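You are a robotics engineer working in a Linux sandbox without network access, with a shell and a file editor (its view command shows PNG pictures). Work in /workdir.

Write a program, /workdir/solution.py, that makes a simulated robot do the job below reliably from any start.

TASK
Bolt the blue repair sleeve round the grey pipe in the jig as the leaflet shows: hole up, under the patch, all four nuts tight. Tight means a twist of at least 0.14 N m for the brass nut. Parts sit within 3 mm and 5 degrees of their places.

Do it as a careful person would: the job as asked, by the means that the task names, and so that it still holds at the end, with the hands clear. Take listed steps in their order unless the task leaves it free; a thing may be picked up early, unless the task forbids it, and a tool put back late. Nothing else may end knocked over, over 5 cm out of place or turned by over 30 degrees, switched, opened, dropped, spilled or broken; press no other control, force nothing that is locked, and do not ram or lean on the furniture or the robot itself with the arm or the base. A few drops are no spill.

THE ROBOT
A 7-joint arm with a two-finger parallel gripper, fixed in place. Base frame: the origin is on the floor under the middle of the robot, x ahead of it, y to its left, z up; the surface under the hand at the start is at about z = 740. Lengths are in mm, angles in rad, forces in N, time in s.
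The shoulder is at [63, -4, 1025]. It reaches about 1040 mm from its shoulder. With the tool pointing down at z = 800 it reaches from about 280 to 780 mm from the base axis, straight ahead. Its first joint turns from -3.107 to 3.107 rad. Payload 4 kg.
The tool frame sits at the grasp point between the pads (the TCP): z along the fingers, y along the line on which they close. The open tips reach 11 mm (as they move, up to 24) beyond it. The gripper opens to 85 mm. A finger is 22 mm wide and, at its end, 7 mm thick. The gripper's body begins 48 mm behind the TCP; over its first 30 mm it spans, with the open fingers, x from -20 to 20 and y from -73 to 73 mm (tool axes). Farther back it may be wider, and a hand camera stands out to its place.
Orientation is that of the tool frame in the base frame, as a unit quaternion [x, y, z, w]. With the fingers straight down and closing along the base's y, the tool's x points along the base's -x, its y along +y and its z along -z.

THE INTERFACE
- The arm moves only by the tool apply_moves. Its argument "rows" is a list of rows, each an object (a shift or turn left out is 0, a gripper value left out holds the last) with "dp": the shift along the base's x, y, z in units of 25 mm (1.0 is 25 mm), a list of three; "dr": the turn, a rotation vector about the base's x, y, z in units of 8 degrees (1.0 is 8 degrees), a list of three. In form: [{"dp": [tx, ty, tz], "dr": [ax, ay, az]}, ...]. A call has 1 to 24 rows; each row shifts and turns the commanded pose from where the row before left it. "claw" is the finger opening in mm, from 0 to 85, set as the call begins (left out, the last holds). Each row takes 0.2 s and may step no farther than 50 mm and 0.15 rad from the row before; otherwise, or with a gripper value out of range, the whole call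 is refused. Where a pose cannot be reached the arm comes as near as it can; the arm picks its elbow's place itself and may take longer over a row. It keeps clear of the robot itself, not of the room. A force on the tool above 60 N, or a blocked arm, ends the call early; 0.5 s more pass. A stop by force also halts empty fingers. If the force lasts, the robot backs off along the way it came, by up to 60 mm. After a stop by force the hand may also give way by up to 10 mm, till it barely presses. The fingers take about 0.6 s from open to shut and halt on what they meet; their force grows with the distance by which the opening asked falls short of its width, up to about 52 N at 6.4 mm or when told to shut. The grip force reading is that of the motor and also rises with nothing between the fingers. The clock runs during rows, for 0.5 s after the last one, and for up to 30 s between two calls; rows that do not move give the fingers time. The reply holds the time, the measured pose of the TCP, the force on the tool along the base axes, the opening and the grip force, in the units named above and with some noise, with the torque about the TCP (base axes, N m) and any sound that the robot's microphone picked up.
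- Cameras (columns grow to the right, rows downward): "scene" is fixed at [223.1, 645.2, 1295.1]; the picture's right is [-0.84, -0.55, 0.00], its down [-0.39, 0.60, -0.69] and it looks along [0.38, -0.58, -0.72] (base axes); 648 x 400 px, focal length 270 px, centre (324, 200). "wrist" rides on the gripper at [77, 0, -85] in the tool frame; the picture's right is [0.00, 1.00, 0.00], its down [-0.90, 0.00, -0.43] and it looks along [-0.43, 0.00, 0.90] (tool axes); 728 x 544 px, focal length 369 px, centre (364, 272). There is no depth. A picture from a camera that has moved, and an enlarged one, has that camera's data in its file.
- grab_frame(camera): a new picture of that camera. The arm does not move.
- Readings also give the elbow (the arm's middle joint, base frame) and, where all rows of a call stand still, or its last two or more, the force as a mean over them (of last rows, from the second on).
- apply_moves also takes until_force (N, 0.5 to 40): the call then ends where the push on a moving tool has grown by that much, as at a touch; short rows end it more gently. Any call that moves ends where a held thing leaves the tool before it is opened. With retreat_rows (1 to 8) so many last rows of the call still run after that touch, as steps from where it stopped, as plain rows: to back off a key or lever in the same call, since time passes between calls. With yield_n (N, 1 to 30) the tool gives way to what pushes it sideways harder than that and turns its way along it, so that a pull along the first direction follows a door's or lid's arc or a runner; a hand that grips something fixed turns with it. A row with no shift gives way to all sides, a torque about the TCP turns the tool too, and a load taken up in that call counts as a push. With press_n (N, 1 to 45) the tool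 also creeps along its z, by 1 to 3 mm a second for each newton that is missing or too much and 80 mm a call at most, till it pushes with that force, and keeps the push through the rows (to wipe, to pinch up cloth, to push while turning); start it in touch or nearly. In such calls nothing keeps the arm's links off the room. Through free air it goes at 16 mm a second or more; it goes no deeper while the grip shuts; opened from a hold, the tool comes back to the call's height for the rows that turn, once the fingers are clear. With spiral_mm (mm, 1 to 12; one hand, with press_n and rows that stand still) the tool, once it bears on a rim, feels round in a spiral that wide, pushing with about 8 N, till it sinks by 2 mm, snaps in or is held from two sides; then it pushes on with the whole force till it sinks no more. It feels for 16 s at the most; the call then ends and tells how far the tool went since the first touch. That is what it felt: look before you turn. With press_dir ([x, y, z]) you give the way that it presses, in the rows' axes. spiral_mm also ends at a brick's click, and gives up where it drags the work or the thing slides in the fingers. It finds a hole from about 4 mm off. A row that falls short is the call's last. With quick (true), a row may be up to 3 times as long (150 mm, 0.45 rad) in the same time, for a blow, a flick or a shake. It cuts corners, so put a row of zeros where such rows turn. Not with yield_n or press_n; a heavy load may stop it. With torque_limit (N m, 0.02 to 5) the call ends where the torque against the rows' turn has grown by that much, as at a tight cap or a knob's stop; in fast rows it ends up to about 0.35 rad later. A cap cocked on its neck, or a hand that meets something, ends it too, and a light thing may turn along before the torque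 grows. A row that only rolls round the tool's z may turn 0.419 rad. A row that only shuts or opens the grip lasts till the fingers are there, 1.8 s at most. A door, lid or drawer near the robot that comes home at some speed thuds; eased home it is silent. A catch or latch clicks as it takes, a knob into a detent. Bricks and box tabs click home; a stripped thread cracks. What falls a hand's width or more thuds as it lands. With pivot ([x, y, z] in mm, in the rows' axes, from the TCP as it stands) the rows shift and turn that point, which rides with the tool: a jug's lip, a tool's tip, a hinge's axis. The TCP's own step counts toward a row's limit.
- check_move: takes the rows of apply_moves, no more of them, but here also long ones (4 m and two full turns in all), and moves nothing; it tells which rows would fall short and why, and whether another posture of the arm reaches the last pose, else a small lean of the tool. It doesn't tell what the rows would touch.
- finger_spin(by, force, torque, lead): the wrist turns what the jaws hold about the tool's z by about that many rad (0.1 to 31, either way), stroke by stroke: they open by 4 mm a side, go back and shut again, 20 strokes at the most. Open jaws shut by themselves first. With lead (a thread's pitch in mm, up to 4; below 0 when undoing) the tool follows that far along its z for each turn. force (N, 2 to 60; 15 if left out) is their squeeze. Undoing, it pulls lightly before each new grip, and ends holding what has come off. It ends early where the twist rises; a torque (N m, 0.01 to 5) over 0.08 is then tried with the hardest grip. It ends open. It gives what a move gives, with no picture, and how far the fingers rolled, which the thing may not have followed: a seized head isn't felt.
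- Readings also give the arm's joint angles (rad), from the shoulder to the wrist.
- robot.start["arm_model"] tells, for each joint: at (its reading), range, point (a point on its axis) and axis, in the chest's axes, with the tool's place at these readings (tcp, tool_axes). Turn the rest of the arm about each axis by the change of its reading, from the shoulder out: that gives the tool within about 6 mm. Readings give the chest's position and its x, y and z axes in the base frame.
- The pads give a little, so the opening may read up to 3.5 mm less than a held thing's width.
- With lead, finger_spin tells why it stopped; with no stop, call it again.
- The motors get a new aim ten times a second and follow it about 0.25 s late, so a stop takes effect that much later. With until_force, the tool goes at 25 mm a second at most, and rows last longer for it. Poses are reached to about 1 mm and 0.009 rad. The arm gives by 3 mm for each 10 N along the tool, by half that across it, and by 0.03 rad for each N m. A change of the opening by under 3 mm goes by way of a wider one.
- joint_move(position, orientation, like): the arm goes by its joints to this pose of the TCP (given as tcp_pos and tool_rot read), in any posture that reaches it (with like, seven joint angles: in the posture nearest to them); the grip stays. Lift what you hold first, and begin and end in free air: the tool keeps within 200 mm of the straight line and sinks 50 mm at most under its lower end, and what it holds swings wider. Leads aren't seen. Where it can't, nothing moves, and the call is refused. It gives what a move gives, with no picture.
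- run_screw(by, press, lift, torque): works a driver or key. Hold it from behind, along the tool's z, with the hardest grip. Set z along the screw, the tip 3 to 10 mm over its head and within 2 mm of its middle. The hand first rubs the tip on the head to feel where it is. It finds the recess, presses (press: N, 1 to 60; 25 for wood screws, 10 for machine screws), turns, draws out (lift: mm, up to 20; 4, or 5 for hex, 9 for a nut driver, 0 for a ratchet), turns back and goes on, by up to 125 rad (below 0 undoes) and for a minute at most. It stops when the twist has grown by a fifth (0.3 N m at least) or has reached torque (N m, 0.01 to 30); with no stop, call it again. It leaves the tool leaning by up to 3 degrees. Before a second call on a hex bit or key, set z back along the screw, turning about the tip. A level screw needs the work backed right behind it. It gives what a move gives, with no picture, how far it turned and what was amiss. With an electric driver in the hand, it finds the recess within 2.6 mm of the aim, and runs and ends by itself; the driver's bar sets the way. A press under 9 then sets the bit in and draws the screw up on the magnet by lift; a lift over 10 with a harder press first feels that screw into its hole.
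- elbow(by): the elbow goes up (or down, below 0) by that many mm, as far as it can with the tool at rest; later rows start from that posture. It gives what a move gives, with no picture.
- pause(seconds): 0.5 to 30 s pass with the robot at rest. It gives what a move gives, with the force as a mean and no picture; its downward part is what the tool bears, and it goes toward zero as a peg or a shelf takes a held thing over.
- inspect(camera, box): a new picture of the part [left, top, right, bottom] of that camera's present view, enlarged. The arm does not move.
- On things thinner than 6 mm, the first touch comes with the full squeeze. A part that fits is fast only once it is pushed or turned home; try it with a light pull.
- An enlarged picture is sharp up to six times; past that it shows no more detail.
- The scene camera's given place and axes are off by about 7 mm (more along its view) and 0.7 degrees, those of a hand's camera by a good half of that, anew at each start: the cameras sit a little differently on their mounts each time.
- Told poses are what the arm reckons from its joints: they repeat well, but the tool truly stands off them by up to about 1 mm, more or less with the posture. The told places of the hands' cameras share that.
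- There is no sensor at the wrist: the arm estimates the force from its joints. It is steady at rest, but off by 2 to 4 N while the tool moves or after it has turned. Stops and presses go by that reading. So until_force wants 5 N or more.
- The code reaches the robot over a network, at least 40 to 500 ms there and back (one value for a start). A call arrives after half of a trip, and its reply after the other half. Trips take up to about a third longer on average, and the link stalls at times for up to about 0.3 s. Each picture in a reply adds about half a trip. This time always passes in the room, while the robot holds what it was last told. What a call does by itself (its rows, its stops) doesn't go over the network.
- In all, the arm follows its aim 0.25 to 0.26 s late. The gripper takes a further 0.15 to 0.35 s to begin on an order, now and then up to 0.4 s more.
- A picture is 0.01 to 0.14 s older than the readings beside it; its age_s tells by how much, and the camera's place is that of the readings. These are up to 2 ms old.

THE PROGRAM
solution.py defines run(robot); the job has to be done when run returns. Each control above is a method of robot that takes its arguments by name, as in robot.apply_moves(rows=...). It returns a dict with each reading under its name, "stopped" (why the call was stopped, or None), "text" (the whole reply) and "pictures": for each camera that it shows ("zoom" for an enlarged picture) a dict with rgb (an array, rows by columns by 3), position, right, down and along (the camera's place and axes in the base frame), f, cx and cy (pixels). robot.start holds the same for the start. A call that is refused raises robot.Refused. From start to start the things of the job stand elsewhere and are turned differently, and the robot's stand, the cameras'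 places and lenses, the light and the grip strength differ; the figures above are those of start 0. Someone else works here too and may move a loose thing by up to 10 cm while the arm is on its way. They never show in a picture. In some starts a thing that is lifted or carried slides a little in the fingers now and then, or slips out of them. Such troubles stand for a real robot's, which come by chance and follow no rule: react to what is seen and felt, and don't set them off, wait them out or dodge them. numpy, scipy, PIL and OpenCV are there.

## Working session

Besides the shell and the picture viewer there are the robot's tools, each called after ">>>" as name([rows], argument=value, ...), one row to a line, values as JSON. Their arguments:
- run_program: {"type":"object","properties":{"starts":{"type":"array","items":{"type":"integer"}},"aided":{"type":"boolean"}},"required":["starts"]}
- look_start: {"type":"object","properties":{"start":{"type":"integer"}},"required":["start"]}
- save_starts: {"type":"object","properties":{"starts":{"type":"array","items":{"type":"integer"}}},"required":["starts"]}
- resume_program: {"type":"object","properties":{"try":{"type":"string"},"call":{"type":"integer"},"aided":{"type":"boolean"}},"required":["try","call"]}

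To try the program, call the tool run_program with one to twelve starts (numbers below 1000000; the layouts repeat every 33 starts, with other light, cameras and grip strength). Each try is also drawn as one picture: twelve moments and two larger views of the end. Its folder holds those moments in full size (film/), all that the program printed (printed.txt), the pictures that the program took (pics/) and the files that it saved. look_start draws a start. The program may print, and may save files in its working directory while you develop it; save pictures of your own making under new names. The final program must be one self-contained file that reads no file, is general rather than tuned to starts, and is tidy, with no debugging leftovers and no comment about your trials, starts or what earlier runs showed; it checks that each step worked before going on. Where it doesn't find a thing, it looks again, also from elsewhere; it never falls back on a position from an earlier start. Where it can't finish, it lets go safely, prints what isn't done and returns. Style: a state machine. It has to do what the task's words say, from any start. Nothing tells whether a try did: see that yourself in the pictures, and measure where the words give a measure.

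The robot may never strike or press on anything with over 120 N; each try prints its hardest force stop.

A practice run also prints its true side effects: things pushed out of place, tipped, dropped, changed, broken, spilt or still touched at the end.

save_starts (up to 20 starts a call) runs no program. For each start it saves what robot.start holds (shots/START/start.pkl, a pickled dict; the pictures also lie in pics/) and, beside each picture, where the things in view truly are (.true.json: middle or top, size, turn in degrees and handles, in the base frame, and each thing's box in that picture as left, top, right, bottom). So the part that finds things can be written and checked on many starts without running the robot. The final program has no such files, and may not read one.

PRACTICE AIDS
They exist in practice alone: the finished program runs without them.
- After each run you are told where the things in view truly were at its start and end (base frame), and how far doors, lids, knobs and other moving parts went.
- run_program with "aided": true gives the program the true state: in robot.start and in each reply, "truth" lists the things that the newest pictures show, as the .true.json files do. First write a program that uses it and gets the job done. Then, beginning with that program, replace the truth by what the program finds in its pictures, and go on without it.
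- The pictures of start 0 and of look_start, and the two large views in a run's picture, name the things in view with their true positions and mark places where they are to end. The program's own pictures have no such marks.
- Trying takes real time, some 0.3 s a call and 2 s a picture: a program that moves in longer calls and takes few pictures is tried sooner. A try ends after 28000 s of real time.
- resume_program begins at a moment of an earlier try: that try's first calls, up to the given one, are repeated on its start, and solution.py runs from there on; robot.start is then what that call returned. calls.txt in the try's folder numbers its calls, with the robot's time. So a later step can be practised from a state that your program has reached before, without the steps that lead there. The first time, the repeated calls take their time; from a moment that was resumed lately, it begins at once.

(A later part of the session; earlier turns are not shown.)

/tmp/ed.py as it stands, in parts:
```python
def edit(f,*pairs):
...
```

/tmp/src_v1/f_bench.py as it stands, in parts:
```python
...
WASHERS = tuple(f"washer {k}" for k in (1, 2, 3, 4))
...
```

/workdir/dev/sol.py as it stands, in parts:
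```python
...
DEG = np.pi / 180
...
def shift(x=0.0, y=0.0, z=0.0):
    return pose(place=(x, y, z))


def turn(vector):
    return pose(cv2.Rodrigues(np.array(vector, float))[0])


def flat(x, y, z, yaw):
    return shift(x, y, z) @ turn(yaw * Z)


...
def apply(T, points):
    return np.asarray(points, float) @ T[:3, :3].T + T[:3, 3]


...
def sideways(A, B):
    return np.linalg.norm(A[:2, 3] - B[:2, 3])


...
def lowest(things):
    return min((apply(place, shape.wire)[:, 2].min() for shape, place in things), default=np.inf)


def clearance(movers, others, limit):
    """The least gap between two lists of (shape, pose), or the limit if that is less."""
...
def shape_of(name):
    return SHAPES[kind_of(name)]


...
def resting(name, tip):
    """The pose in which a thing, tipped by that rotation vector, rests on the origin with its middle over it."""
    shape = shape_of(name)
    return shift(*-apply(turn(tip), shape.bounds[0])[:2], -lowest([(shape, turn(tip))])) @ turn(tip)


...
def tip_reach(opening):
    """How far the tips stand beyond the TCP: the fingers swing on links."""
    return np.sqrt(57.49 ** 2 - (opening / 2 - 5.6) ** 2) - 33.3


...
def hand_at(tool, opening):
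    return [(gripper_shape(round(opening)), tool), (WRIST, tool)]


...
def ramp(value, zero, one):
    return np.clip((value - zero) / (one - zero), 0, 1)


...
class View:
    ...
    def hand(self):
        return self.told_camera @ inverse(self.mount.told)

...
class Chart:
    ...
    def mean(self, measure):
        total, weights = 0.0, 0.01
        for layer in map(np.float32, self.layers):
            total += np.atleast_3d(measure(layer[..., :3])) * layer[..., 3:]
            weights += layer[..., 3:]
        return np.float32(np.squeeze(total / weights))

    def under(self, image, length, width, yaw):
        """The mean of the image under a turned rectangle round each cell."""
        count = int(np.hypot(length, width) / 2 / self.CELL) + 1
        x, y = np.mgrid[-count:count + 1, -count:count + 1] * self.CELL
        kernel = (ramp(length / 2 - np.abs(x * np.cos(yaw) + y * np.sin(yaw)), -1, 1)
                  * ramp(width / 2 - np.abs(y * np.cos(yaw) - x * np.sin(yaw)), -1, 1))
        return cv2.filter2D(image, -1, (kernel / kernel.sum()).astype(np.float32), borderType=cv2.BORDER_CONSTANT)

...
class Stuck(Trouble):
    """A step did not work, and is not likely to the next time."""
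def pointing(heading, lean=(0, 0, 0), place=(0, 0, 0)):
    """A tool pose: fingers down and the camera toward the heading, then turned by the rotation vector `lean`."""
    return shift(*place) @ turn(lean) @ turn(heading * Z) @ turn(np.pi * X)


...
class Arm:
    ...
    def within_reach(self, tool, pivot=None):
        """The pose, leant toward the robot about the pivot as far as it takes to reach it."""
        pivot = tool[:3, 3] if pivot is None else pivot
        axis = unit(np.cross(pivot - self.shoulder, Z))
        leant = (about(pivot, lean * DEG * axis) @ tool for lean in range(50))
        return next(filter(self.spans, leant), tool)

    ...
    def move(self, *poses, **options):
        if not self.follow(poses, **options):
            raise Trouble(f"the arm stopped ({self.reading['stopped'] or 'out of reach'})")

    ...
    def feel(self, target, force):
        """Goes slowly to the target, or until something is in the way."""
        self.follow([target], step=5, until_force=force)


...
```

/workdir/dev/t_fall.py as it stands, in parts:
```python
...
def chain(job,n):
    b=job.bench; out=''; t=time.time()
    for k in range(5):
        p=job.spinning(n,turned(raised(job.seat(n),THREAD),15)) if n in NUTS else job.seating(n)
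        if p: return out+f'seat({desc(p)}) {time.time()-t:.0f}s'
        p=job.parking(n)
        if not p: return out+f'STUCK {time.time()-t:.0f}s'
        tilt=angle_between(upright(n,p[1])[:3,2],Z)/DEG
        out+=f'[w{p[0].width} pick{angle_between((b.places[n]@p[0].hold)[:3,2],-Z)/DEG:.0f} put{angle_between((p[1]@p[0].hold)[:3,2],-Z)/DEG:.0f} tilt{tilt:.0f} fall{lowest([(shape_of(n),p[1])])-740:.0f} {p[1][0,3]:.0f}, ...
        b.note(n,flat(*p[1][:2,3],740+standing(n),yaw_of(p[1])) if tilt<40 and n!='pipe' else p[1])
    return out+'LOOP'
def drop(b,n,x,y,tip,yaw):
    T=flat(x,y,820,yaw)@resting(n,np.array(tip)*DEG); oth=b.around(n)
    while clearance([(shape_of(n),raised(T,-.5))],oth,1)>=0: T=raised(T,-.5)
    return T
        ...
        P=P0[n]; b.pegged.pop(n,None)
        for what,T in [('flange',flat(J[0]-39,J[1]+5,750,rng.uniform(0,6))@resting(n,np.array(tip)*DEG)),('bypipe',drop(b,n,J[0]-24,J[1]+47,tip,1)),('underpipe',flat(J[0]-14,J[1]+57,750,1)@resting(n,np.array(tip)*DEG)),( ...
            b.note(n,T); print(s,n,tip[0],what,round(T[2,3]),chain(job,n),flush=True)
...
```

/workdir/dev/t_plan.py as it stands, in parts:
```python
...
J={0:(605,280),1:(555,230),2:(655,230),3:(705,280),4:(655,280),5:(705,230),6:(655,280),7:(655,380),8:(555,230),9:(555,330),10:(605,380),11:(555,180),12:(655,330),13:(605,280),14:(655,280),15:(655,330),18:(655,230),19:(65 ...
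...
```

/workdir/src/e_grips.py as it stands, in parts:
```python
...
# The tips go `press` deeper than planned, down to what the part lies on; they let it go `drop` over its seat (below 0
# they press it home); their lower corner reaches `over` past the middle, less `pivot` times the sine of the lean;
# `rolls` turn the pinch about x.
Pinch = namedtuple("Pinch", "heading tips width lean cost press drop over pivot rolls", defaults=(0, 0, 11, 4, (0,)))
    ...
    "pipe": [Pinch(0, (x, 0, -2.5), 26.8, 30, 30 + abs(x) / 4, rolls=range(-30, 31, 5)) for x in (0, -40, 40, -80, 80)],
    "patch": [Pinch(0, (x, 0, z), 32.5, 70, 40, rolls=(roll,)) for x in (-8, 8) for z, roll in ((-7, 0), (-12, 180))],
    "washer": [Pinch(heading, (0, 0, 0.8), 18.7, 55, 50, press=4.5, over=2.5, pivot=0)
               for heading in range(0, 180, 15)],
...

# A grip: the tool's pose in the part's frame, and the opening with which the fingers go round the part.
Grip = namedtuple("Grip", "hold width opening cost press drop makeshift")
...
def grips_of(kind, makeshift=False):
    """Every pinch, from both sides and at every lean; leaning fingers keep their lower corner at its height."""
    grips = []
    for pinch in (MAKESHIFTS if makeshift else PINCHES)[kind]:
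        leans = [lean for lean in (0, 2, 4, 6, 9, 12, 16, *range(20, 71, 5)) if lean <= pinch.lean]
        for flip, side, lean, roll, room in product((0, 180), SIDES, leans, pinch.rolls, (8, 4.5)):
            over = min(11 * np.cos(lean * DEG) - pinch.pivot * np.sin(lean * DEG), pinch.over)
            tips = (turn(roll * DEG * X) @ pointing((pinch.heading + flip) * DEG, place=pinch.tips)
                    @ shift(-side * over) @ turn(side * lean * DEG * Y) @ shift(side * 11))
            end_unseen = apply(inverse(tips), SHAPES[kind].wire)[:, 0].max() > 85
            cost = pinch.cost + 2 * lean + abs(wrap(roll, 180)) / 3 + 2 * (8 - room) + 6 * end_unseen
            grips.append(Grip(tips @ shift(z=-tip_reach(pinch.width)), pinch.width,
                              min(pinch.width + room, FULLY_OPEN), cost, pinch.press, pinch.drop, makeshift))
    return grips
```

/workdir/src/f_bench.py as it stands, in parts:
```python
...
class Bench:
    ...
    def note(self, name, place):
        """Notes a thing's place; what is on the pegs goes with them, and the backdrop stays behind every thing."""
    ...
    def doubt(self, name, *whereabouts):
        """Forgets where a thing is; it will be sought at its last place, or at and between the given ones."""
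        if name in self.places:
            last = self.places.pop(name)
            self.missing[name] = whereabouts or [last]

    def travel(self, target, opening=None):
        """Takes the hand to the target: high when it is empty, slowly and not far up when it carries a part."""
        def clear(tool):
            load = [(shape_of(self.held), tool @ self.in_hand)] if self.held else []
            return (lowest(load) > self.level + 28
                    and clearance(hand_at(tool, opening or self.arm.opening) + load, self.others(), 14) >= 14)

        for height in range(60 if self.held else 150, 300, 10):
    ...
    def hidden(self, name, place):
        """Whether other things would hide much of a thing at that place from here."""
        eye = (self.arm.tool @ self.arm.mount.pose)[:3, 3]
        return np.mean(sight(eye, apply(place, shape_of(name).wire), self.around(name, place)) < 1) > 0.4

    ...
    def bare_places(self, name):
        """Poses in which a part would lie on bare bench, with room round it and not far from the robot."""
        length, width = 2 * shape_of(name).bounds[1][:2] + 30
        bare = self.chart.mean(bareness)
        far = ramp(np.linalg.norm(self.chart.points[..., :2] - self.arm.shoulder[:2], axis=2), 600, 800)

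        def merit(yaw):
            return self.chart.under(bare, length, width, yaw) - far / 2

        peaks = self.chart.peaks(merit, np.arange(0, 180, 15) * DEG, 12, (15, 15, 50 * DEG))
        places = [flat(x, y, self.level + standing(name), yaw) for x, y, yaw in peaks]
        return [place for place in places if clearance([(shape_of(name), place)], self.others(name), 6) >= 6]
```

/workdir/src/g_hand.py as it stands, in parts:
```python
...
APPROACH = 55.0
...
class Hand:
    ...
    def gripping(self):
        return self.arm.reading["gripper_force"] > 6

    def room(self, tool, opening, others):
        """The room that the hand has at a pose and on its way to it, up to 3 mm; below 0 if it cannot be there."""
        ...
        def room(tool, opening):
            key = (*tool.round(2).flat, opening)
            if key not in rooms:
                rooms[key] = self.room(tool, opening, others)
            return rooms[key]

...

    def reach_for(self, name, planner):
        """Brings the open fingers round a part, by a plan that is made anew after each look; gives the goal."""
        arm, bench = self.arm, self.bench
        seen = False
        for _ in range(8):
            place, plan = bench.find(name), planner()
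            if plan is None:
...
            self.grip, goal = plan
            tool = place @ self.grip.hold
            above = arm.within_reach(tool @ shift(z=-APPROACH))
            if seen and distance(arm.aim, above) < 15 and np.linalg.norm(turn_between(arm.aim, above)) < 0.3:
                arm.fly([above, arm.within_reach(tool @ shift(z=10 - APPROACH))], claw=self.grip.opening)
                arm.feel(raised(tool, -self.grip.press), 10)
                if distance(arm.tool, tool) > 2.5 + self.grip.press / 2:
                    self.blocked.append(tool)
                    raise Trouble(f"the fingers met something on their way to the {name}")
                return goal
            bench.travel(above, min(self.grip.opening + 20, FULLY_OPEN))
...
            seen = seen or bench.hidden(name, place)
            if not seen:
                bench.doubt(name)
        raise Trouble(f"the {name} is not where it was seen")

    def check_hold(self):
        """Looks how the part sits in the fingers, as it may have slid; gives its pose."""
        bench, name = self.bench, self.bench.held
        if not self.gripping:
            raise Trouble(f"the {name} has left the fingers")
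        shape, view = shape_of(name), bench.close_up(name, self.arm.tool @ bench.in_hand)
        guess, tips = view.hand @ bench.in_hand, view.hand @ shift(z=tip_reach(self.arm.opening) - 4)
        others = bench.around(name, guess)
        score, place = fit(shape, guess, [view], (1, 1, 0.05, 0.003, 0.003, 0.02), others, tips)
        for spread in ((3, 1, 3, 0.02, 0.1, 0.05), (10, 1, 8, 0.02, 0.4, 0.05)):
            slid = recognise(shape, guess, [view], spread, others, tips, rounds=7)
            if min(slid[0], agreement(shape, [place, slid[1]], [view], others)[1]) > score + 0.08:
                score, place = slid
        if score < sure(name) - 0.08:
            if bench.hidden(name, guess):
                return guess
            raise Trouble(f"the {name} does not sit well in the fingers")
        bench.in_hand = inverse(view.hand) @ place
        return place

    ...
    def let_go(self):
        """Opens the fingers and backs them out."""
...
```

```bash
cd /workdir/dev && export OMP_NUM_THREADS=1 OPENBLAS_NUM_THREADS=1 && python3 - <<'E'
from ed import edit
edit('e_grips.py',
'''# they press it home); their lower corner reaches `over` past the middle, less `pivot` times the sine of the lean;
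# `rolls` turn the pinch about x.''','''# they press it home). The middle is `over` from their lower corner, they lean about a point `pivot` up the fingers,
# and `rolls` turn the pinch about x.''',
'over = min(11 * np.cos(lean * DEG) - pinch.pivot * np.sin(lean * DEG), pinch.over)','over = pinch.over * np.cos(lean * DEG) - pinch.pivot * np.sin(lean * DEG)',
'(-12, 180))]','(-9, 180))]',
('    "washer": [Pinch(heading, (0, 0, 0.8), 18.7, 55','# A grip:'),
'''    "washer": [Pinch(heading, (0, 0, z), 18.7, lean, 50, press=press, over=over, pivot=0)
               for heading in range(0, 180, 15)
               for z, lean, press, over in ((0.8, 55, 4.5, 2.5), (-8, 60, 2, 11), (-13, 50, 2, 19))],
    "nut": [*(Pinch(heading, (0, 0, z), 15 if heading % 60 else 13, 45, 35 + 4 * z + heading % 60, press=2, over=over)
              for heading, z, over in product(range(0, 180, 30), (-4, -1, 2), (3, 11, 19))),
            *(Pinch(heading, (0, 0, z), width, lean, cost + 4 * z, press=2, over=over, rolls=(-90, 90))
              for heading, width, lean, cost in ((90, 15, 55, 25), (0, 10, 30, 60))
              for z, over in product((-5.5, -1.5), (4, 8, 12, 18)))]}

''')
edit('f_bench.py',
('        far = ramp(','        peaks = '),
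'''        awkward = ramp(np.abs(np.linalg.norm((self.chart.points - self.arm.shoulder)[..., :2], axis=2) - 520), 70, 270)

        def merit(yaw):
            return self.chart.under(bare, length, width, yaw) - awkward / 2

''','and not far from the robot','and within easy reach')
edit('g_hand.py',
'''                raise Stuck(f"no grip on the {name} is free")
''','''                self.rake(name)
                continue
''',
'if bench.hidden(name, guess):','if self.grip.makeshift or bench.hidden(name, guess):',
'''    def reach_for(self''','''    def rake(self, name):
        """Draws a part out of a spot where no grip is free, pressing on its top with the tips of the shut fingers."""
        def gap(way, up, limit):
            return clearance([(shape, shift(*way + up * Z) @ place)], others, limit)

        arm, bench = self.arm, self.bench
        shape, place, others = shape_of(name), bench.places[name], bench.others(name)
        points = apply(place, shape.wire)
        top = points[points[:, 2] > points[:, 2].max() - 1.5]
        ways = [way for way in (apply(turn(yaw * DEG * Z), X) for yaw in range(0, 360, 15))
                if all(gap(out * way, 2, 1) > 0 for out in (6, 14, 22))]
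        ways.sort(key=lambda way: -sum(gap(22 * way, up, up) for up in (12, 30)))
        for overlap, way, lean, quarter in product((12, 8, 5, 3.5, 2.5), ways[:6], (0, 4, 8), range(4)):
            out = ((top - top.mean(0)) @ way).max() + (11, 6.6)[quarter % 2] - overlap
            tips = pointing(np.arctan2(way[1], way[0]) + quarter * np.pi / 2, lean * DEG * np.cross(Z, way))
            tool = shift(*top.mean(0) + out * way) @ tips @ shift(z=-tip_reach(0))
            if all(self.room(shift(*along * way) @ tool, 0, others) > 0.3 for along in (0, 22)):
                bench.travel(arm.within_reach(tool @ shift(z=-APPROACH)), 0)
                arm.feel(tool @ shift(z=4), 6)
                arm.move(*(shift(*along * way - 2.5 * Z) @ arm.tool for along in (0, 22)), step=4)
                self.let_go()
                return bench.doubt(name, place, shift(*22 * way) @ place)
        raise Stuck(f"no grip on the {name} is free")

    def reach_for(self''',
'''        return self.arm.reading["gripper_force"] > 6
''','''        return self.arm.reading["gripper_force"] > 6 and self.arm.opening > 1.5
''')
edit('f_bench.py',
'''            return (lowest(load) > self.level + 28
                    and clearance(hand_at(tool, opening or self.arm.opening) + load, self.others(), 14) >= 14)
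''','''            hand = hand_at(tool, max(opening or 0, self.arm.opening))
            return lowest(load) > self.level + 28 and clearance(hand + load, self.others(), 14) >= 14
''')
s=open('t_fall.py').read()
s=s.replace("        if not p: return out+f'STUCK {time.time()-t:.0f}s'\n","""        if not p:
            b.travel=lambda *a:0; job.hand.let_go=lambda:0; F=[]; job.arm.feel=lambda T,f:F.append(T); job.arm.move=lambda *a,**k:0
            try: job.hand.rake(n)
            except Stuck: return out+f'STUCK {time.time()-t:.0f}s'
            w=b.missing[n]; out+=f'[rake {(w[1]-w[0])[:2,3].round()} off {sideways(F[0],w[0]):.0f}] '; b.note(n,w[1]); continue
""").replace("('bosses',drop(b,n,J[0]-31,J[1],tip,0))","('bosses',drop(b,n,J[0]-31,J[1],tip,0)),('edge',flat(J[0]-57,J[1]+70,740,np.pi/2)@resting(n,np.array([tip[0] or (-40 if n in WASHERS else 0),0,0])*DEG))")
open('t_fall.py','w').write(s)
E
cd ..; ./build.sh; cd dev; timeout 400 python3 t_fall.py L 0 5 8 > o1.txt 2>&1 & timeout 550 python3 t_fall.py S 5 > o2.txt 2>&1; wait; grep -v upper o1.txt; cat o2.txt
```

```text
0 lower shell [441. 131.] [w59.6 pick35 put55 tilt90 fall0 417,287] [w59.6 pick45 put45 tilt0 fall0 394,300] seat(c0 w59.6 op67.6 lean0) 10s
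0 pipe [760. 320.] seat(c7 w26.8 op34.8 lean20) 5s
0 patch [409.03 390.57] [w32.5 pick37 put55 tilt90 fall0 398,301] [w32.5 pick45 put45 tilt0 fall10 390,306] seat(c0 w56 op64 lean0) 10s
0 patch [406.58 390.21] [w32.5 pick37 put55 tilt90 fall0 385,314] [w32.5 pick45 put45 tilt0 fall10 390,306] seat(c0 w56 op64 lean0) 5s
5 lower shell [597.  61.] [w59.6 pick0 put0 tilt180 fall0 497,45] [w59.6 pick35 put55 tilt90 fall0 510,22] [w59.6 pick45 put45 tilt0 fall0 497,45] seat(c0 w59.6 op67.6 lean0) 7s
5 pipe [860. 270.] seat(c14 w26.8 op31.3 lean20) 1s
5 patch [475.94 396.46] [w32.5 pick37 put55 tilt90 fall0 506,77] [w32.5 pick45 put45 tilt0 fall10 501,85] seat(c0 w56 op64 lean0) 10s
5 patch [478.81 398.47] [w32.5 pick37 put55 tilt90 fall0 506,77] [w32.5 pick45 put45 tilt0 fall10 501,85] seat(c0 w56 op64 lean0) 8s
8 lower shell [383.  75.] [rake [22.  0.] off 32] [rake [ 6. 21.] off 31] [rake [-22.   0.] off 27] [rake [22.  0.] off 32] [rake [-22.   0.] off 27] LOOP
8 pipe [710. 270.] seat(c7 w26.8 op34.8 lean20) 5s
8 patch [408.69 417.85] [w32.5 pick37 put55 tilt90 fall0 354,381] [w32.5 pick45 put45 tilt0 fall10 345,383] seat(c0 w56 op64 lean0) 7s
8 patch [410.84 415.64] [w32.5 pick12 put0 tilt180 fall-0 345,383] [w32.5 pick35 put55 tilt90 fall0 354,381] [w32.5 pick45 put45 tilt0 fall10 345,383] seat(c0 w56 op64 lean0) 16s
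5 washer 1 0 flange 752 [rake [-22.   0.] off 15] seat(c18 w18.7 op26.7 lean9) 22s
5 washer 1 0 bypipe 752 [rake [-19.  11.] off 10] seat(c20 w18.7 op26.7 lean0) 23s
5 washer 1 0 underpipe 752 [rake [-22.   0.] off 11] seat(c39 w18.7 op23.2 lean6) 23s
5 washer 1 0 pegs 756 [rake [21. -6.] off 8] [w18.7 pick0 put0 tilt0 fall0 505,85] seat(c20 w18.7 op26.7 lean0) 34s
5 washer 1 0 bosses 794 seat(c7 w18.7 op23.2 lean0) 0s
5 washer 1 0 edge 747 seat(c38 w18.7 op26.7 lean9) 0s
5 washer 1 0 top 791 seat(c20 w18.7 op26.7 lean0) 0s
5 nut 1 0 flange 755 [rake [-22.   0.] off 16] seat(c60 w13 op21 lean6) 35s
5 nut 1 0 bypipe 755 [rake [-19.  11.] off 6] seat(c0 w13 op21 lean0) 36s
5 nut 1 0 underpipe 755 [rake [-22.   0.] off 12] [w13 pick9 put9 tilt0 fall0 615,179] seat(c0 w13 op21 lean0) 36s
5 nut 1 0 pegs 759 [w15 pick16 put16 tilt0 fall0 615,179] seat(c0 w13 op21 lean0) 3s
5 nut 1 0 bosses 786 [w15 pick0 put0 tilt0 fall0 615,179] seat(c0 w13 op21 lean0) 3s
5 nut 1 0 edge 745 [w15 pick0 put0 tilt0 fall0 615,179] seat(c0 w13 op21 lean0) 1s
5 nut 1 0 top 796 seat(c0 w13 op21 lean0) 0s
5 nut 1 90 flange 757 STUCK 10s
5 nut 1 90 bypipe 757 [rake [-16.  16.] off 7] [w15 pick35 put55 tilt0 fall2 615,179] seat(c0 w13 op21 lean0) 16s
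5 nut 1 90 underpipe 757 [rake [-22.   0.] off 12] [w15 pick35 put55 tilt0 fall2 615,179] seat(c0 w13 op21 lean0) 15s
5 nut 1 90 pegs 761 [w15 pick4 put56 tilt30 fall6 615,179] seat(c0 w13 op21 lean0) 4s
5 nut 1 90 bosses 788 [rake [-22.   0.] off 3] [w15 pick35 put55 tilt0 fall10 615,179] seat(c0 w13 op21 lean0) 22s
5 nut 1 90 edge 747 [w15 pick4 put56 tilt30 fall11 615,179] seat(c0 w13 op21 lean0) 6s
5 nut 1 90 top 797 [w10 pick15 put4 tilt90 fall0 615,179] [w15 pick4 put56 tilt30 fall11 615,179] seat(c0 w13 op21 lean0) 54s
```

```bash
cd /workdir && ls . src dev && wc -l src/*.py solution.py && awk 'length>120 {print FILENAME": "FNR}' src/*.py; cat build.sh
```

```text
.:
L.sh
build.sh
dev
mont.py
pics
runs
shots
solution.py
src
start0
tru.py

dev:
base0.py
bias.py
data.py
ed.py
geo.py
hooks.py
hooks2.py
jt.py
layouts.py
m_all.py
m_fin.py
m_jig.py
o1.txt
o2.txt
sc.py
short.py
show.py
sol.py
t1.py
t2.py
t_all.py
t_cal.py
t_det.py
t_fall.py
t_hold.py
t_pipe.py
t_plan.py
t_roll.py
t_seam.py
tools.py
x1.py
x2.py
x3.py
x4.py

src:
a_geometry.py
b_parts.py
c_vision.py
d_arm.py
e_grips.py
f_bench.py
g_hand.py
h_job.py
   225 src/a_geometry.py
   244 src/b_parts.py
   480 src/c_vision.py
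   167 src/d_arm.py
    60 src/e_grips.py
   243 src/f_bench.py
   229 src/g_hand.py
   300 src/h_job.py
  1948 solution.py
  3896 total
#!/bin/bash
# build.sh [dev files...]: dev/sol.py is always the plain concatenation; solution.py gets the dev files appended
cd /workdir; cat src/[a-z]_*.py > dev/sol.py; cat dev/sol.py "$@" > solution.py; python3 -c "import ast;ast.parse(open('solution.py').read())"
```

```bash
cd /workdir && cat src/h_job.py src/g_hand.py
```

```text
# ---------------------------------------------------------------- the job

PITCH = 1.25
THREAD = STUD_TOP - AXIS_HEIGHT - BOSS_TOP - WASHER_HEIGHT
SNUG, TIGHT = 0.06, 0.25
PATIENCE = 12

# By how many degrees a part may be tipped when it is put aside, best first: for small parts, and for the others.
TIPS = [(0, 180), (-30, 30, -150, 150), (-90, 90)], [(0,), (0, -30, 30), (-90, 90), (180,)]


def turned(place, step):
    """The pose turned about its z by every multiple of `step` degrees."""
    return [place @ turn(yaw * DEG * Z) for yaw in range(0, 360, step)]


def unroll(name, grip):
    """The turn that sets a part under the fingers that hold it: the pipe may be put down at any roll."""
    return turn(np.arctan2(-grip.hold[1, 2], -grip.hold[2, 2]) * X * (name == "pipe"))


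class Job:
    """The state machine: each state is a method that does one step, checks it and gives the next state."""

    def __init__(self, robot):
        self.arm = Arm(robot)
        self.bench = Bench(self.arm)
        self.hand = Hand(self.bench)
        self.mishaps = (Trouble, robot.Refused)
        self.troubles = Counter()
        self.untried = list(NUTS)
        self.trued = 0.0

    def run(self):
        state = self.survey
        while state:
            try:
                state = state()
            except self.mishaps as trouble:
                print(f"{state.__name__}: {trouble}")
                self.troubles[self.at_work()] += 4 if isinstance(trouble, Stuck) else 1
                state = self.recover if self.troubles[self.at_work()] < PATIENCE else self.give_up

    # ---- what is done and what is left

    def seat(self, name):
        """The pose of a part in the finished sleeve."""
        if name == "lower shell":
            return self.bench.places["jig"] @ shift(z=PLATE_TOP)
        lower = self.bench.places["lower shell"]
        axis = flat(*lower[:2, 3], self.bench.level + PLATE_TOP + AXIS_HEIGHT, yaw_of(lower))
        if name in PARTS:
            return axis
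        return axis @ shift(*STUDS[int(name[-1]) - 1], BOSS_TOP + WASHER_HEIGHT * (name in NUTS) + standing(name))

    def seated(self, name):
        if name not in self.bench.places:
            return False
        off = inverse(self.seat(name)) @ self.bench.places[name]
        if name not in PARTS:
            return np.linalg.norm(off[:2, 3]) < 5 and abs(off[2, 3]) < 2.2
        return np.linalg.norm(off[:3, 3]) < 2.5 and max(angle_between(off[:3, 2], Z), abs(off[1, 0])) < 3.5 * DEG

    def left(self):
        """The parts that are still to be fitted, in their order."""
        return list(dropwhile(self.seated, PARTS + WASHERS + NUTS))

    def at_work(self):
        return (*self.left(), *self.untried, None)[0]

    # ---- plans

    def seating(self, name):
        """A plan that takes a part to its seat."""
        seats = turned(self.seat(name), 180 if name in PARTS else 15)
        return self.hand.plan(name, lambda grip: [seat @ unroll(name, grip) for seat in seats], grips_of(kind_of(name)))

    def parking(self, name):
        """A plan that puts a part aside, out of the way or to be gripped anew, and as near upright as it can."""
        def goals(grip):
            for tip in tips:
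                stance = resting(name, tip * DEG * (Y if name == "patch" else X)) @ unroll(name, grip)
                if (stance @ grip.hold)[2, 2] < -0.5:
                    fall = max(1 - lowest(hand_at(stance @ grip.hold, grip.width)), 0)
                    if fall < (1 if abs(tip) == 90 else 12):
                        yield from (spot @ raised(stance, fall - standing(name)) for spot in spots)

        bench, kind = self.bench, kind_of(name)
        grips = [grip._replace(drop=0, cost=grip.cost + 70 * np.sum(lean_of(bench.places[name] @ grip.hold) ** 2))
                 for grip in grips_of(kind) + grips_of(kind, makeshift=True)]
        places = bench.bare_places(name)[:4]
        if name == "pipe" and "pipe rest" in bench.places:
            places = [bench.places["pipe rest"] @ shift(x, 0, REST_HEIGHT) for x in (-20, 20)] + places
        for tips, place in product(TIPS[name in PARTS], places):
            spots = turned(place, 180 if name in PARTS and tips == (0,) else 15)
            plan = self.hand.plan(name, goals, grips)
            if plan:
                return plan
        return None

    def rolling(self, seat, wanted):
        """A plan that rolls the seated pipe by as much of the wanted angle as one grip allows."""
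        ends = [grip for grip in grips_of("pipe") if abs(grip.hold[0, 2]) < 0.01
                and grip.hold[0, 3] * grip.hold[0, 0] < -40]
        for step in np.unique(np.minimum(abs(wanted), np.arange(80, 0, -10) * DEG))[::-1] * np.sign(wanted):
            grips = [grip._replace(cost=grip.cost + 10 * angle_between((turn(step * X) @ grip.hold)[:3, 2], -Z))
                     for grip in ends]
            plan = self.hand.plan("pipe", lambda grip: [seat @ turn(step * X)], grips)
            if plan:
                return plan
        return None

    def spinning(self, name, places):
        """A plan that holds a nut as squarely as it can at one of the places."""
        return self.hand.plan(name, lambda grip: places, [it._replace(cost=5 * it.cost) for it in grips_of("nut")])

    # ---- steps that several states share

    def install(self, name):
        """Puts a part in its seat, by way of a bare place if no one grip serves for both taking and seating it."""
        for _ in range(6):
            self.bench.find(name)
            if self.seated(name):
                return
            self.hand.transfer(name, lambda: self.seating(name) or self.parking(name), self.hand.put)
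        raise Trouble(f"the {name} is not in its seat")

    def over_pipe(self, *alongs):
        """Looks down on the seated pipe; gives its seat, and how to read its wall at each of those ways along it."""
        def lookout(seat):
            return arm.within_reach(seat @ pointing(0, place=(-48, 0, 75)))

        arm, bench = self.arm, self.bench
        seat = min(turned(self.seat("pipe"), 180), key=lambda seat: abs(arm.roll(lookout(seat))))
        others, stretches = bench.around("pipe", seat), []
        bench.travel(lookout(seat), 60)
        if not bench.confirm("pipe", seat, leeway(SHAPES["pipe"], 3)):
            raise Trouble("the pipe is not in its seat")
        for along in alongs:
            view = arm.look(apply(seat @ shift(along), list(product((-14, 14), (-14, 14), (0, 14)))))
            pipe = fit(SHAPES["pipe"], bench.places["pipe"], [view], (0, 1, 0.1, 0, 0, 0.005), others)[1]
            stretches.append((pipe @ shift(along), view, others))
        return seat, stretches

    def start_nut(self, name):
        """Brings a nut onto its stud, unless it is there, and leaves the fingers round it."""
        bench, hand, top = self.bench, self.hand, raised(self.seat(name), THREAD)

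        def on_stud():
            return sideways(bench.places[name], top) < 4 and bench.places[name][2, 3] < top[2, 3] + 1

        def planner():
            if on_stud():
                return self.spinning(name, [bench.places[name]])
            return self.spinning(name, turned(top, 15)) or self.parking(name)

        for _ in range(6):
            goal = hand.reach_for(name, planner)
            if on_stud():
                return
            hand.take(name)
            hand.put(goal)
            if distance(goal, top) < 1 and abs(bench.in_hand[0, 3]) < 1.5 and abs(bench.in_hand[2, 2]) > 0.99:
                bench.note(name, self.arm.tool @ bench.in_hand)
                bench.held = None
                return
            hand.release(goal)
        raise Trouble(f"the {name} cannot be brought to its stud")

    def screw(self, name, torque):
        """Turns a nut down onto its washer, until it takes that torque."""
        self.start_nut(name)
        arm, bench = self.arm, self.bench
        for _ in range(6):
            reply = arm.call("finger_spin", by=31, force=20, lead=PITCH, torque=torque)
            turns = reply["fingers rolled"] / (2 * np.pi)
            height = max(bench.places[name][2, 3] - PITCH * turns, self.seat(name)[2, 3])
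            tips = apply(arm.tool, tip_reach(self.hand.grip.width) * Z)
            if not bench.confirm(name, flat(*tips[:2], height, heading_of(arm.tool)), (3, 3, 3, 0, 0, 0.5)):
                raise Trouble(f"the {name} is not on its stud")
            if "twist" in (reply["stopped"] or ""):
                if not self.seated(name):
                    raise Trouble(f"the {name} binds above its washer")
                self.hand.let_go()
                return
            arm.move(shift(*(bench.places[name][:3, 3] - 2.5 * Z - tips)) @ arm.aim)
        raise Trouble(f"the {name} does not come tight")

    # ---- the states

    def survey(self):
        self.bench.home()
        self.bench.survey(70 + 4 * sum(self.troubles.values()) % 50)
        return self.clear_jig

    def clear_jig(self):
        """Puts aside the parts that lie on the jig before their turn; a stray patch would hide the hole."""
        bench, space = self.bench, Shape()
        space.box((-78, 78), (-45, 45), (PLATE_TOP, 80), 0)
        for name in reversed(PARTS):
            if name in bench.missing:
                bench.find(name)
        early = [name for k, name in enumerate(self.left()) if name in bench.places and (k or name == "patch")]
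        for name in sorted(set(early) & set(PARTS), key=lambda name: -bench.places[name][2, 3]):
            if clearance([(shape_of(name), bench.places[name])], [(space, bench.places["jig"])], 1) < 0:
                self.hand.transfer(name, lambda: self.parking(name), self.hand.put)
        return self.lower_shell

    def lower_shell(self):
        self.install("lower shell")
        return self.pipe

    def pipe(self):
        self.install("pipe")
        return self.patch if self.seated("patch") else self.hole_up

    def hole_up(self):
        """Rolls the pipe, always the same way, until the hole shows, and then until it is on top."""
        for _ in range(18):
            seat, [stretch] = self.over_pipe(0)
            roll = hole_roll(*stretch)
            if roll is not None and abs(roll) < 2.5 * DEG and distance(self.bench.places["pipe"], seat) < 2:
                return self.patch
            wanted = -np.pi * np.sign(seat[1, 0]) if roll is None else -roll
            self.hand.transfer("pipe", lambda: self.rolling(seat, wanted), self.hand.twist)
        raise Stuck("the hole does not come up")

    def patch(self):
        self.install("patch")
        self.bench.verify("lower shell", self.bench.places["lower shell"], leeway(SHAPES["lower shell"], 1))
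        return self.upper_shell if self.seated("lower shell") else self.clear_jig

    def upper_shell(self):
        self.install("upper shell")
        return self.washers

    def washers(self):
        for name in WASHERS:
            self.install(name)
        return self.nuts

    def nuts(self):
        for name in NUTS:
            if not self.seated(name):
                self.screw(name, SNUG)
        return self.tighten

    def tighten(self):
        """Tightens the nuts, crosswise."""
        while self.untried:
            self.screw(self.untried[0], TIGHT)
            self.untried.pop(0)
        return self.true_up

    def true_up(self):
        """Turning the nuts can roll the pipe a little; its seam tells how far the hidden hole is from the top."""
        for _ in range(3):
            seat, stretches = self.over_pipe(-41, 41)
            roll = seam_roll(stretches) or 0.0
            wanted = np.clip(self.trued - roll, -10 * DEG, 10 * DEG) - self.trued
            if abs(wanted) < 3.2 * DEG and distance(self.bench.places["pipe"], seat) < 2:
                break
            self.hand.transfer("pipe", lambda: self.rolling(seat, wanted), self.hand.twist)
            self.trued += wanted
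        return self.finish

    def finish(self):
        """Sees from all round that the bolted sleeve still sits in the jig, which leaves the hand high over it."""
        self.bench.doubt("upper shell")
        self.install("upper shell")
        print("The sleeve is bolted on.")

    def recover(self):
        """Empties the hand, and doubts the part at work and the loose one under it, which it may have knocked."""
        name = self.at_work()
        self.hand.empty()
        if self.bench.chart is None:
            return self.survey
        if self.arm.joints[5] < 0:
            self.bench.home()
        self.bench.doubt(name)
        if name not in PARTS:
            return self.washers
        if name in PARTS[1:] and sideways(self.bench.find(name), self.seat(name)) > 50:
            self.bench.doubt(PARTS[PARTS.index(name) - 1])
        return self.clear_jig

    def give_up(self):
        for _ in range(3):
            with suppress(*self.mishaps):
                self.hand.empty()
                break
        print("Not done:", ", ".join([f"fitting the {name}" for name in self.left()]
                                     + [f"tightening the {name}" for name in self.untried]) or "moving the hand away")


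def run(robot):
    Job(robot).run()


# ---------------------------------------------------------------- picking and placing

APPROACH = 55.0

# How far over its seat a part is clear of all that stands round it.
RISE = {"lower shell": 12, "pipe": 18, "patch": 31, "upper shell": 35, "washer": 14, "nut": 5}


class Hand:
    """Takes parts and puts them down."""

    def __init__(self, bench):
        self.bench, self.arm = bench, bench.arm
        self.grip = None
        self.origin = None
        self.blocked = []

    @property
    def gripping(self):
        return self.arm.reading["gripper_force"] > 6 and self.arm.opening > 1.5

    def room(self, tool, opening, others):
        """The room that the hand has at a pose and on its way to it, up to 3 mm; below 0 if it cannot be there."""
        if -tool[2, 2] < np.cos(57 * DEG) or not self.arm.reaches(tool):
            return -1.0
        room = 3.0 if lowest(hand_at(tool, opening)) > self.bench.level else -1.0
        way = [(tool @ shift(z=-back), opening) for back in (0, 15, 35)]
        way += [(raised(tool @ shift(z=-APPROACH), up), min(opening + 20, FULLY_OPEN)) for up in (0, 45)]
        for stage in way:
            if room > 0:
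                room = clearance(hand_at(*stage), others, room)
        return room

    def plan(self, name, goals, grips):
        """The best of the grips on a part, and the one of goals(grip) to take it to; None if no grip will do."""
        arm, place, others = self.arm, self.bench.places[name], self.bench.others(name)
        roll, rooms, options, tried = arm.roll(), {}, [], set()

        def room(tool, opening):
            key = (*tool.round(2).flat, opening)
            if key not in rooms:
                rooms[key] = self.room(tool, opening, others)
            return rooms[key]

        for grip in grips:
            tool = place @ grip.hold
            if tool[2, 2] > -0.5:
                continue
            failed = sum(distance(tool, bad) < 14 and abs(tool[:3, 1] @ bad[:3, 1]) > 0.95 for bad in self.blocked)
            cost = grip.cost + abs(arm.roll(tool) - roll) + 30 * failed
            options += [(cost + extra, needed, grip, tool) for needed, extra in ((3.0, 0), (1.5, 10), (0.4, 30))]
        for _, needed, grip, tool in sorted(options, key=score_of):
            if room(tool, grip.opening) >= needed and id(grip) not in tried:
                tried.add(id(grip))
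                if self.room(tool, grip.opening, [(shape_of(name), place)]) < 0.4:
                    continue
                for goal in sorted(goals(grip), key=lambda goal: abs(arm.roll(goal @ grip.hold) - arm.roll(tool))):
                    if room(raised(goal, max(grip.drop, 0)) @ grip.hold, grip.opening) > 0.2:
                        return grip, goal
        return None

    def rake(self, name):
        """Draws a part out of a spot where no grip is free, pressing on its top with the tips of the shut fingers."""
        def gap(way, up, limit):
            return clearance([(shape, shift(*way + up * Z) @ place)], others, limit)

        arm, bench = self.arm, self.bench
        shape, place, others = shape_of(name), bench.places[name], bench.others(name)
        points = apply(place, shape.wire)
        top = points[points[:, 2] > points[:, 2].max() - 1.5]
        ways = [way for way in (apply(turn(yaw * DEG * Z), X) for yaw in range(0, 360, 15))
                if all(gap(out * way, 2, 1) > 0 for out in (6, 14, 22))]
        ways.sort(key=lambda way: -sum(gap(22 * way, up, up) for up in (12, 30)))
        for overlap, way, lean, quarter in product((12, 8, 5, 3.5, 2.5), ways[:6], (0, 4, 8), range(4)):
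            out = ((top - top.mean(0)) @ way).max() + (11, 6.6)[quarter % 2] - overlap
            tips = pointing(np.arctan2(way[1], way[0]) + quarter * np.pi / 2, lean * DEG * np.cross(Z, way))
            tool = shift(*top.mean(0) + out * way) @ tips @ shift(z=-tip_reach(0))
            if all(self.room(shift(*along * way) @ tool, 0, others) > 0.3 for along in (0, 22)):
                bench.travel(arm.within_reach(tool @ shift(z=-APPROACH)), 0)
                arm.feel(tool @ shift(z=4), 6)
                arm.move(*(shift(*along * way - 2.5 * Z) @ arm.tool for along in (0, 22)), step=4)
                self.let_go()
                return bench.doubt(name, place, shift(*22 * way) @ place)
        raise Stuck(f"no grip on the {name} is free")

    def reach_for(self, name, planner):
        """Brings the open fingers round a part, by a plan that is made anew after each look; gives the goal."""
        arm, bench = self.arm, self.bench
        seen = False
        for _ in range(8):
            place, plan = bench.find(name), planner()
            if plan is None:
                self.rake(name)
                continue
            self.grip, goal = plan
            tool = place @ self.grip.hold
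            above = arm.within_reach(tool @ shift(z=-APPROACH))
            if seen and distance(arm.aim, above) < 15 and np.linalg.norm(turn_between(arm.aim, above)) < 0.3:
                arm.fly([above, arm.within_reach(tool @ shift(z=10 - APPROACH))], claw=self.grip.opening)
                arm.feel(raised(tool, -self.grip.press), 10)
                if distance(arm.tool, tool) > 2.5 + self.grip.press / 2:
                    self.blocked.append(tool)
                    raise Trouble(f"the fingers met something on their way to the {name}")
                return goal
            bench.travel(above, min(self.grip.opening + 20, FULLY_OPEN))
            seen = bench.confirm(name, place, leeway(shape_of(name), 4, 0.15 + 4 * np.hypot(*place[:2, 2])))
            seen = seen or bench.hidden(name, place)
            if not seen:
                bench.doubt(name)
        raise Trouble(f"the {name} is not where it was seen")

    def check_hold(self):
        """Looks how the part sits in the fingers, as it may have slid; gives its pose."""
        bench, name = self.bench, self.bench.held
        if not self.gripping:
            raise Trouble(f"the {name} has left the fingers")
        shape, view = shape_of(name), bench.close_up(name, self.arm.tool @ bench.in_hand)
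        guess, tips = view.hand @ bench.in_hand, view.hand @ shift(z=tip_reach(self.arm.opening) - 4)
        others = bench.around(name, guess)
        score, place = fit(shape, guess, [view], (1, 1, 0.05, 0.003, 0.003, 0.02), others, tips)
        for spread in ((3, 1, 3, 0.02, 0.1, 0.05), (10, 1, 8, 0.02, 0.4, 0.05)):
            slid = recognise(shape, guess, [view], spread, others, tips, rounds=7)
            if min(slid[0], agreement(shape, [place, slid[1]], [view], others)[1]) > score + 0.08:
                score, place = slid
        if score < sure(name) - 0.08:
            if self.grip.makeshift or bench.hidden(name, guess):
                return guess
            raise Trouble(f"the {name} does not sit well in the fingers")
        bench.in_hand = inverse(view.hand) @ place
        return place

    def take(self, name):
        arm, bench = self.arm, self.bench
        arm.claw(self.grip.width - 8)
        if not -4 < arm.opening - self.grip.width < 1.5:
            self.blocked.append(arm.tool)
            raise Trouble(f"the fingers did not close on the {name}")
        self.origin = bench.places[name]
        bench.held, bench.in_hand = name, inverse(arm.tool) @ self.origin
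        bench.pegged.pop(name, None)

    def tool_for(self, place, height):
        """The tool pose that holds the part that high over a place."""
        return raised(place, height) @ inverse(self.bench.in_hand)

    def lift(self):
        """Lifts the part straight up, or out of a tight spot the way that the fingers came."""
        aim = self.arm.aim
        self.arm.move(raised(aim @ shift(z=-30), 2) if self.grip.makeshift else raised(aim, 16), step=8)

    def carry(self, goal):
        """Brings the held part well over the goal, and gives the height from which it is to be lowered with care."""
        height = max(RISE[kind_of(self.bench.held)], self.grip.drop + 5)
        self.bench.travel(self.arm.within_reach(self.tool_for(goal, height + 16)))
        return height

    def put(self, goal):
        """Carries the held part to the goal and lowers it; if it catches, tries again a little to each side."""
        arm, bench, name = self.arm, self.bench, self.bench.held
        self.lift()
        self.check_hold()
        height = self.carry(goal)
        if name not in PARTS and sideways(goal, bench.places["jig"]) < 40:
            goal = bench.onto_stud(goal)
        for aside in ((0, 0), (0, 0), (1.3, 0), (-1.3, 0), (0, 1.3), (0, -1.3)):
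            self.check_hold()
            arm.move(arm.within_reach(self.tool_for(shift(*aside) @ goal, height)), step=6)
            arm.feel(self.tool_for(shift(*aside) @ goal, self.grip.drop), 8)
            if self.grip.makeshift:
                return
            part = self.check_hold()
            over = part[2, 3] - goal[2, 3]
            if sideways(part, goal) < (1.4 if name in NUTS else 2.5) and over < 2 + max(self.grip.drop, 0):
                return
            arm.fly([raised(arm.aim, max(height - over, 5))], step=8)
        raise Trouble(f"the {name} does not go down into its place")

    def twist(self, goal):
        """Turns the held part where it lies; for a long turn it is lifted a little."""
        twist = turn_between(goal, self.arm.aim @ self.bench.in_hand)
        angle = np.linalg.norm(twist)
        stages = [about(goal[:3, 3], share * twist) @ goal for share in np.linspace(1, 0, 3 + int(angle / 0.13))]
        self.arm.move(*(self.tool_for(stage, 8 * ramp(angle, 12 * DEG, 30 * DEG)) for stage in stages),
                      step=8, torque_limit=1.5)
        self.arm.feel(self.tool_for(goal, 0), 8)

    def let_go(self):
        """Opens the fingers and backs them out."""
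        arm, bench = self.arm, self.bench
        if bench.held:
            bench.note(bench.held, arm.tool @ bench.in_hand)
        bench.held = None
        if self.gripping:
            arm.claw(max(arm.opening + 4.5, self.grip.opening))
        if arm.aim[2, 3] < bench.level + 150:
            arm.fly([arm.within_reach(arm.aim @ shift(z=-back)) for back in (20, APPROACH)], step=15)

    def release(self, goal):
        """Lets the part go and sees where it stays; one that is set down tipped may topple."""
        bench, name = self.bench, self.bench.held
        self.let_go()
        if upright(name, goal)[2, 2] > 0.99:
            bench.verify(name, goal, leeway(shape_of(name), 3, 0.3, 1.5 if name == "patch" else 0.2))
        else:
            bench.doubt(name)

    def transfer(self, name, planner, mover):
        goal = self.reach_for(name, planner)
        self.take(name)
        mover(goal)
        self.release(goal)

    def empty(self):
        """After trouble: sets down what the fingers still hold, where it came from or else where it is."""
        arm, bench, name = self.arm, self.bench, self.bench.held
        origin, self.origin = self.origin, None
        if name and not self.gripping:
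            bench.doubt(name, bench.places[name], arm.tool)
            bench.held = None
        elif name and origin is not None:
            if sideways(arm.tool @ bench.in_hand, origin) > 4:
                self.lift()
                self.carry(raised(origin, 10))
            arm.feel(raised(arm.aim, origin[2, 3] - (arm.aim @ bench.in_hand)[2, 3] - 2), 8)
        elif name:
            arm.feel(raised(arm.aim, bench.level - arm.aim[2, 3]), 8)
        self.let_go()
```

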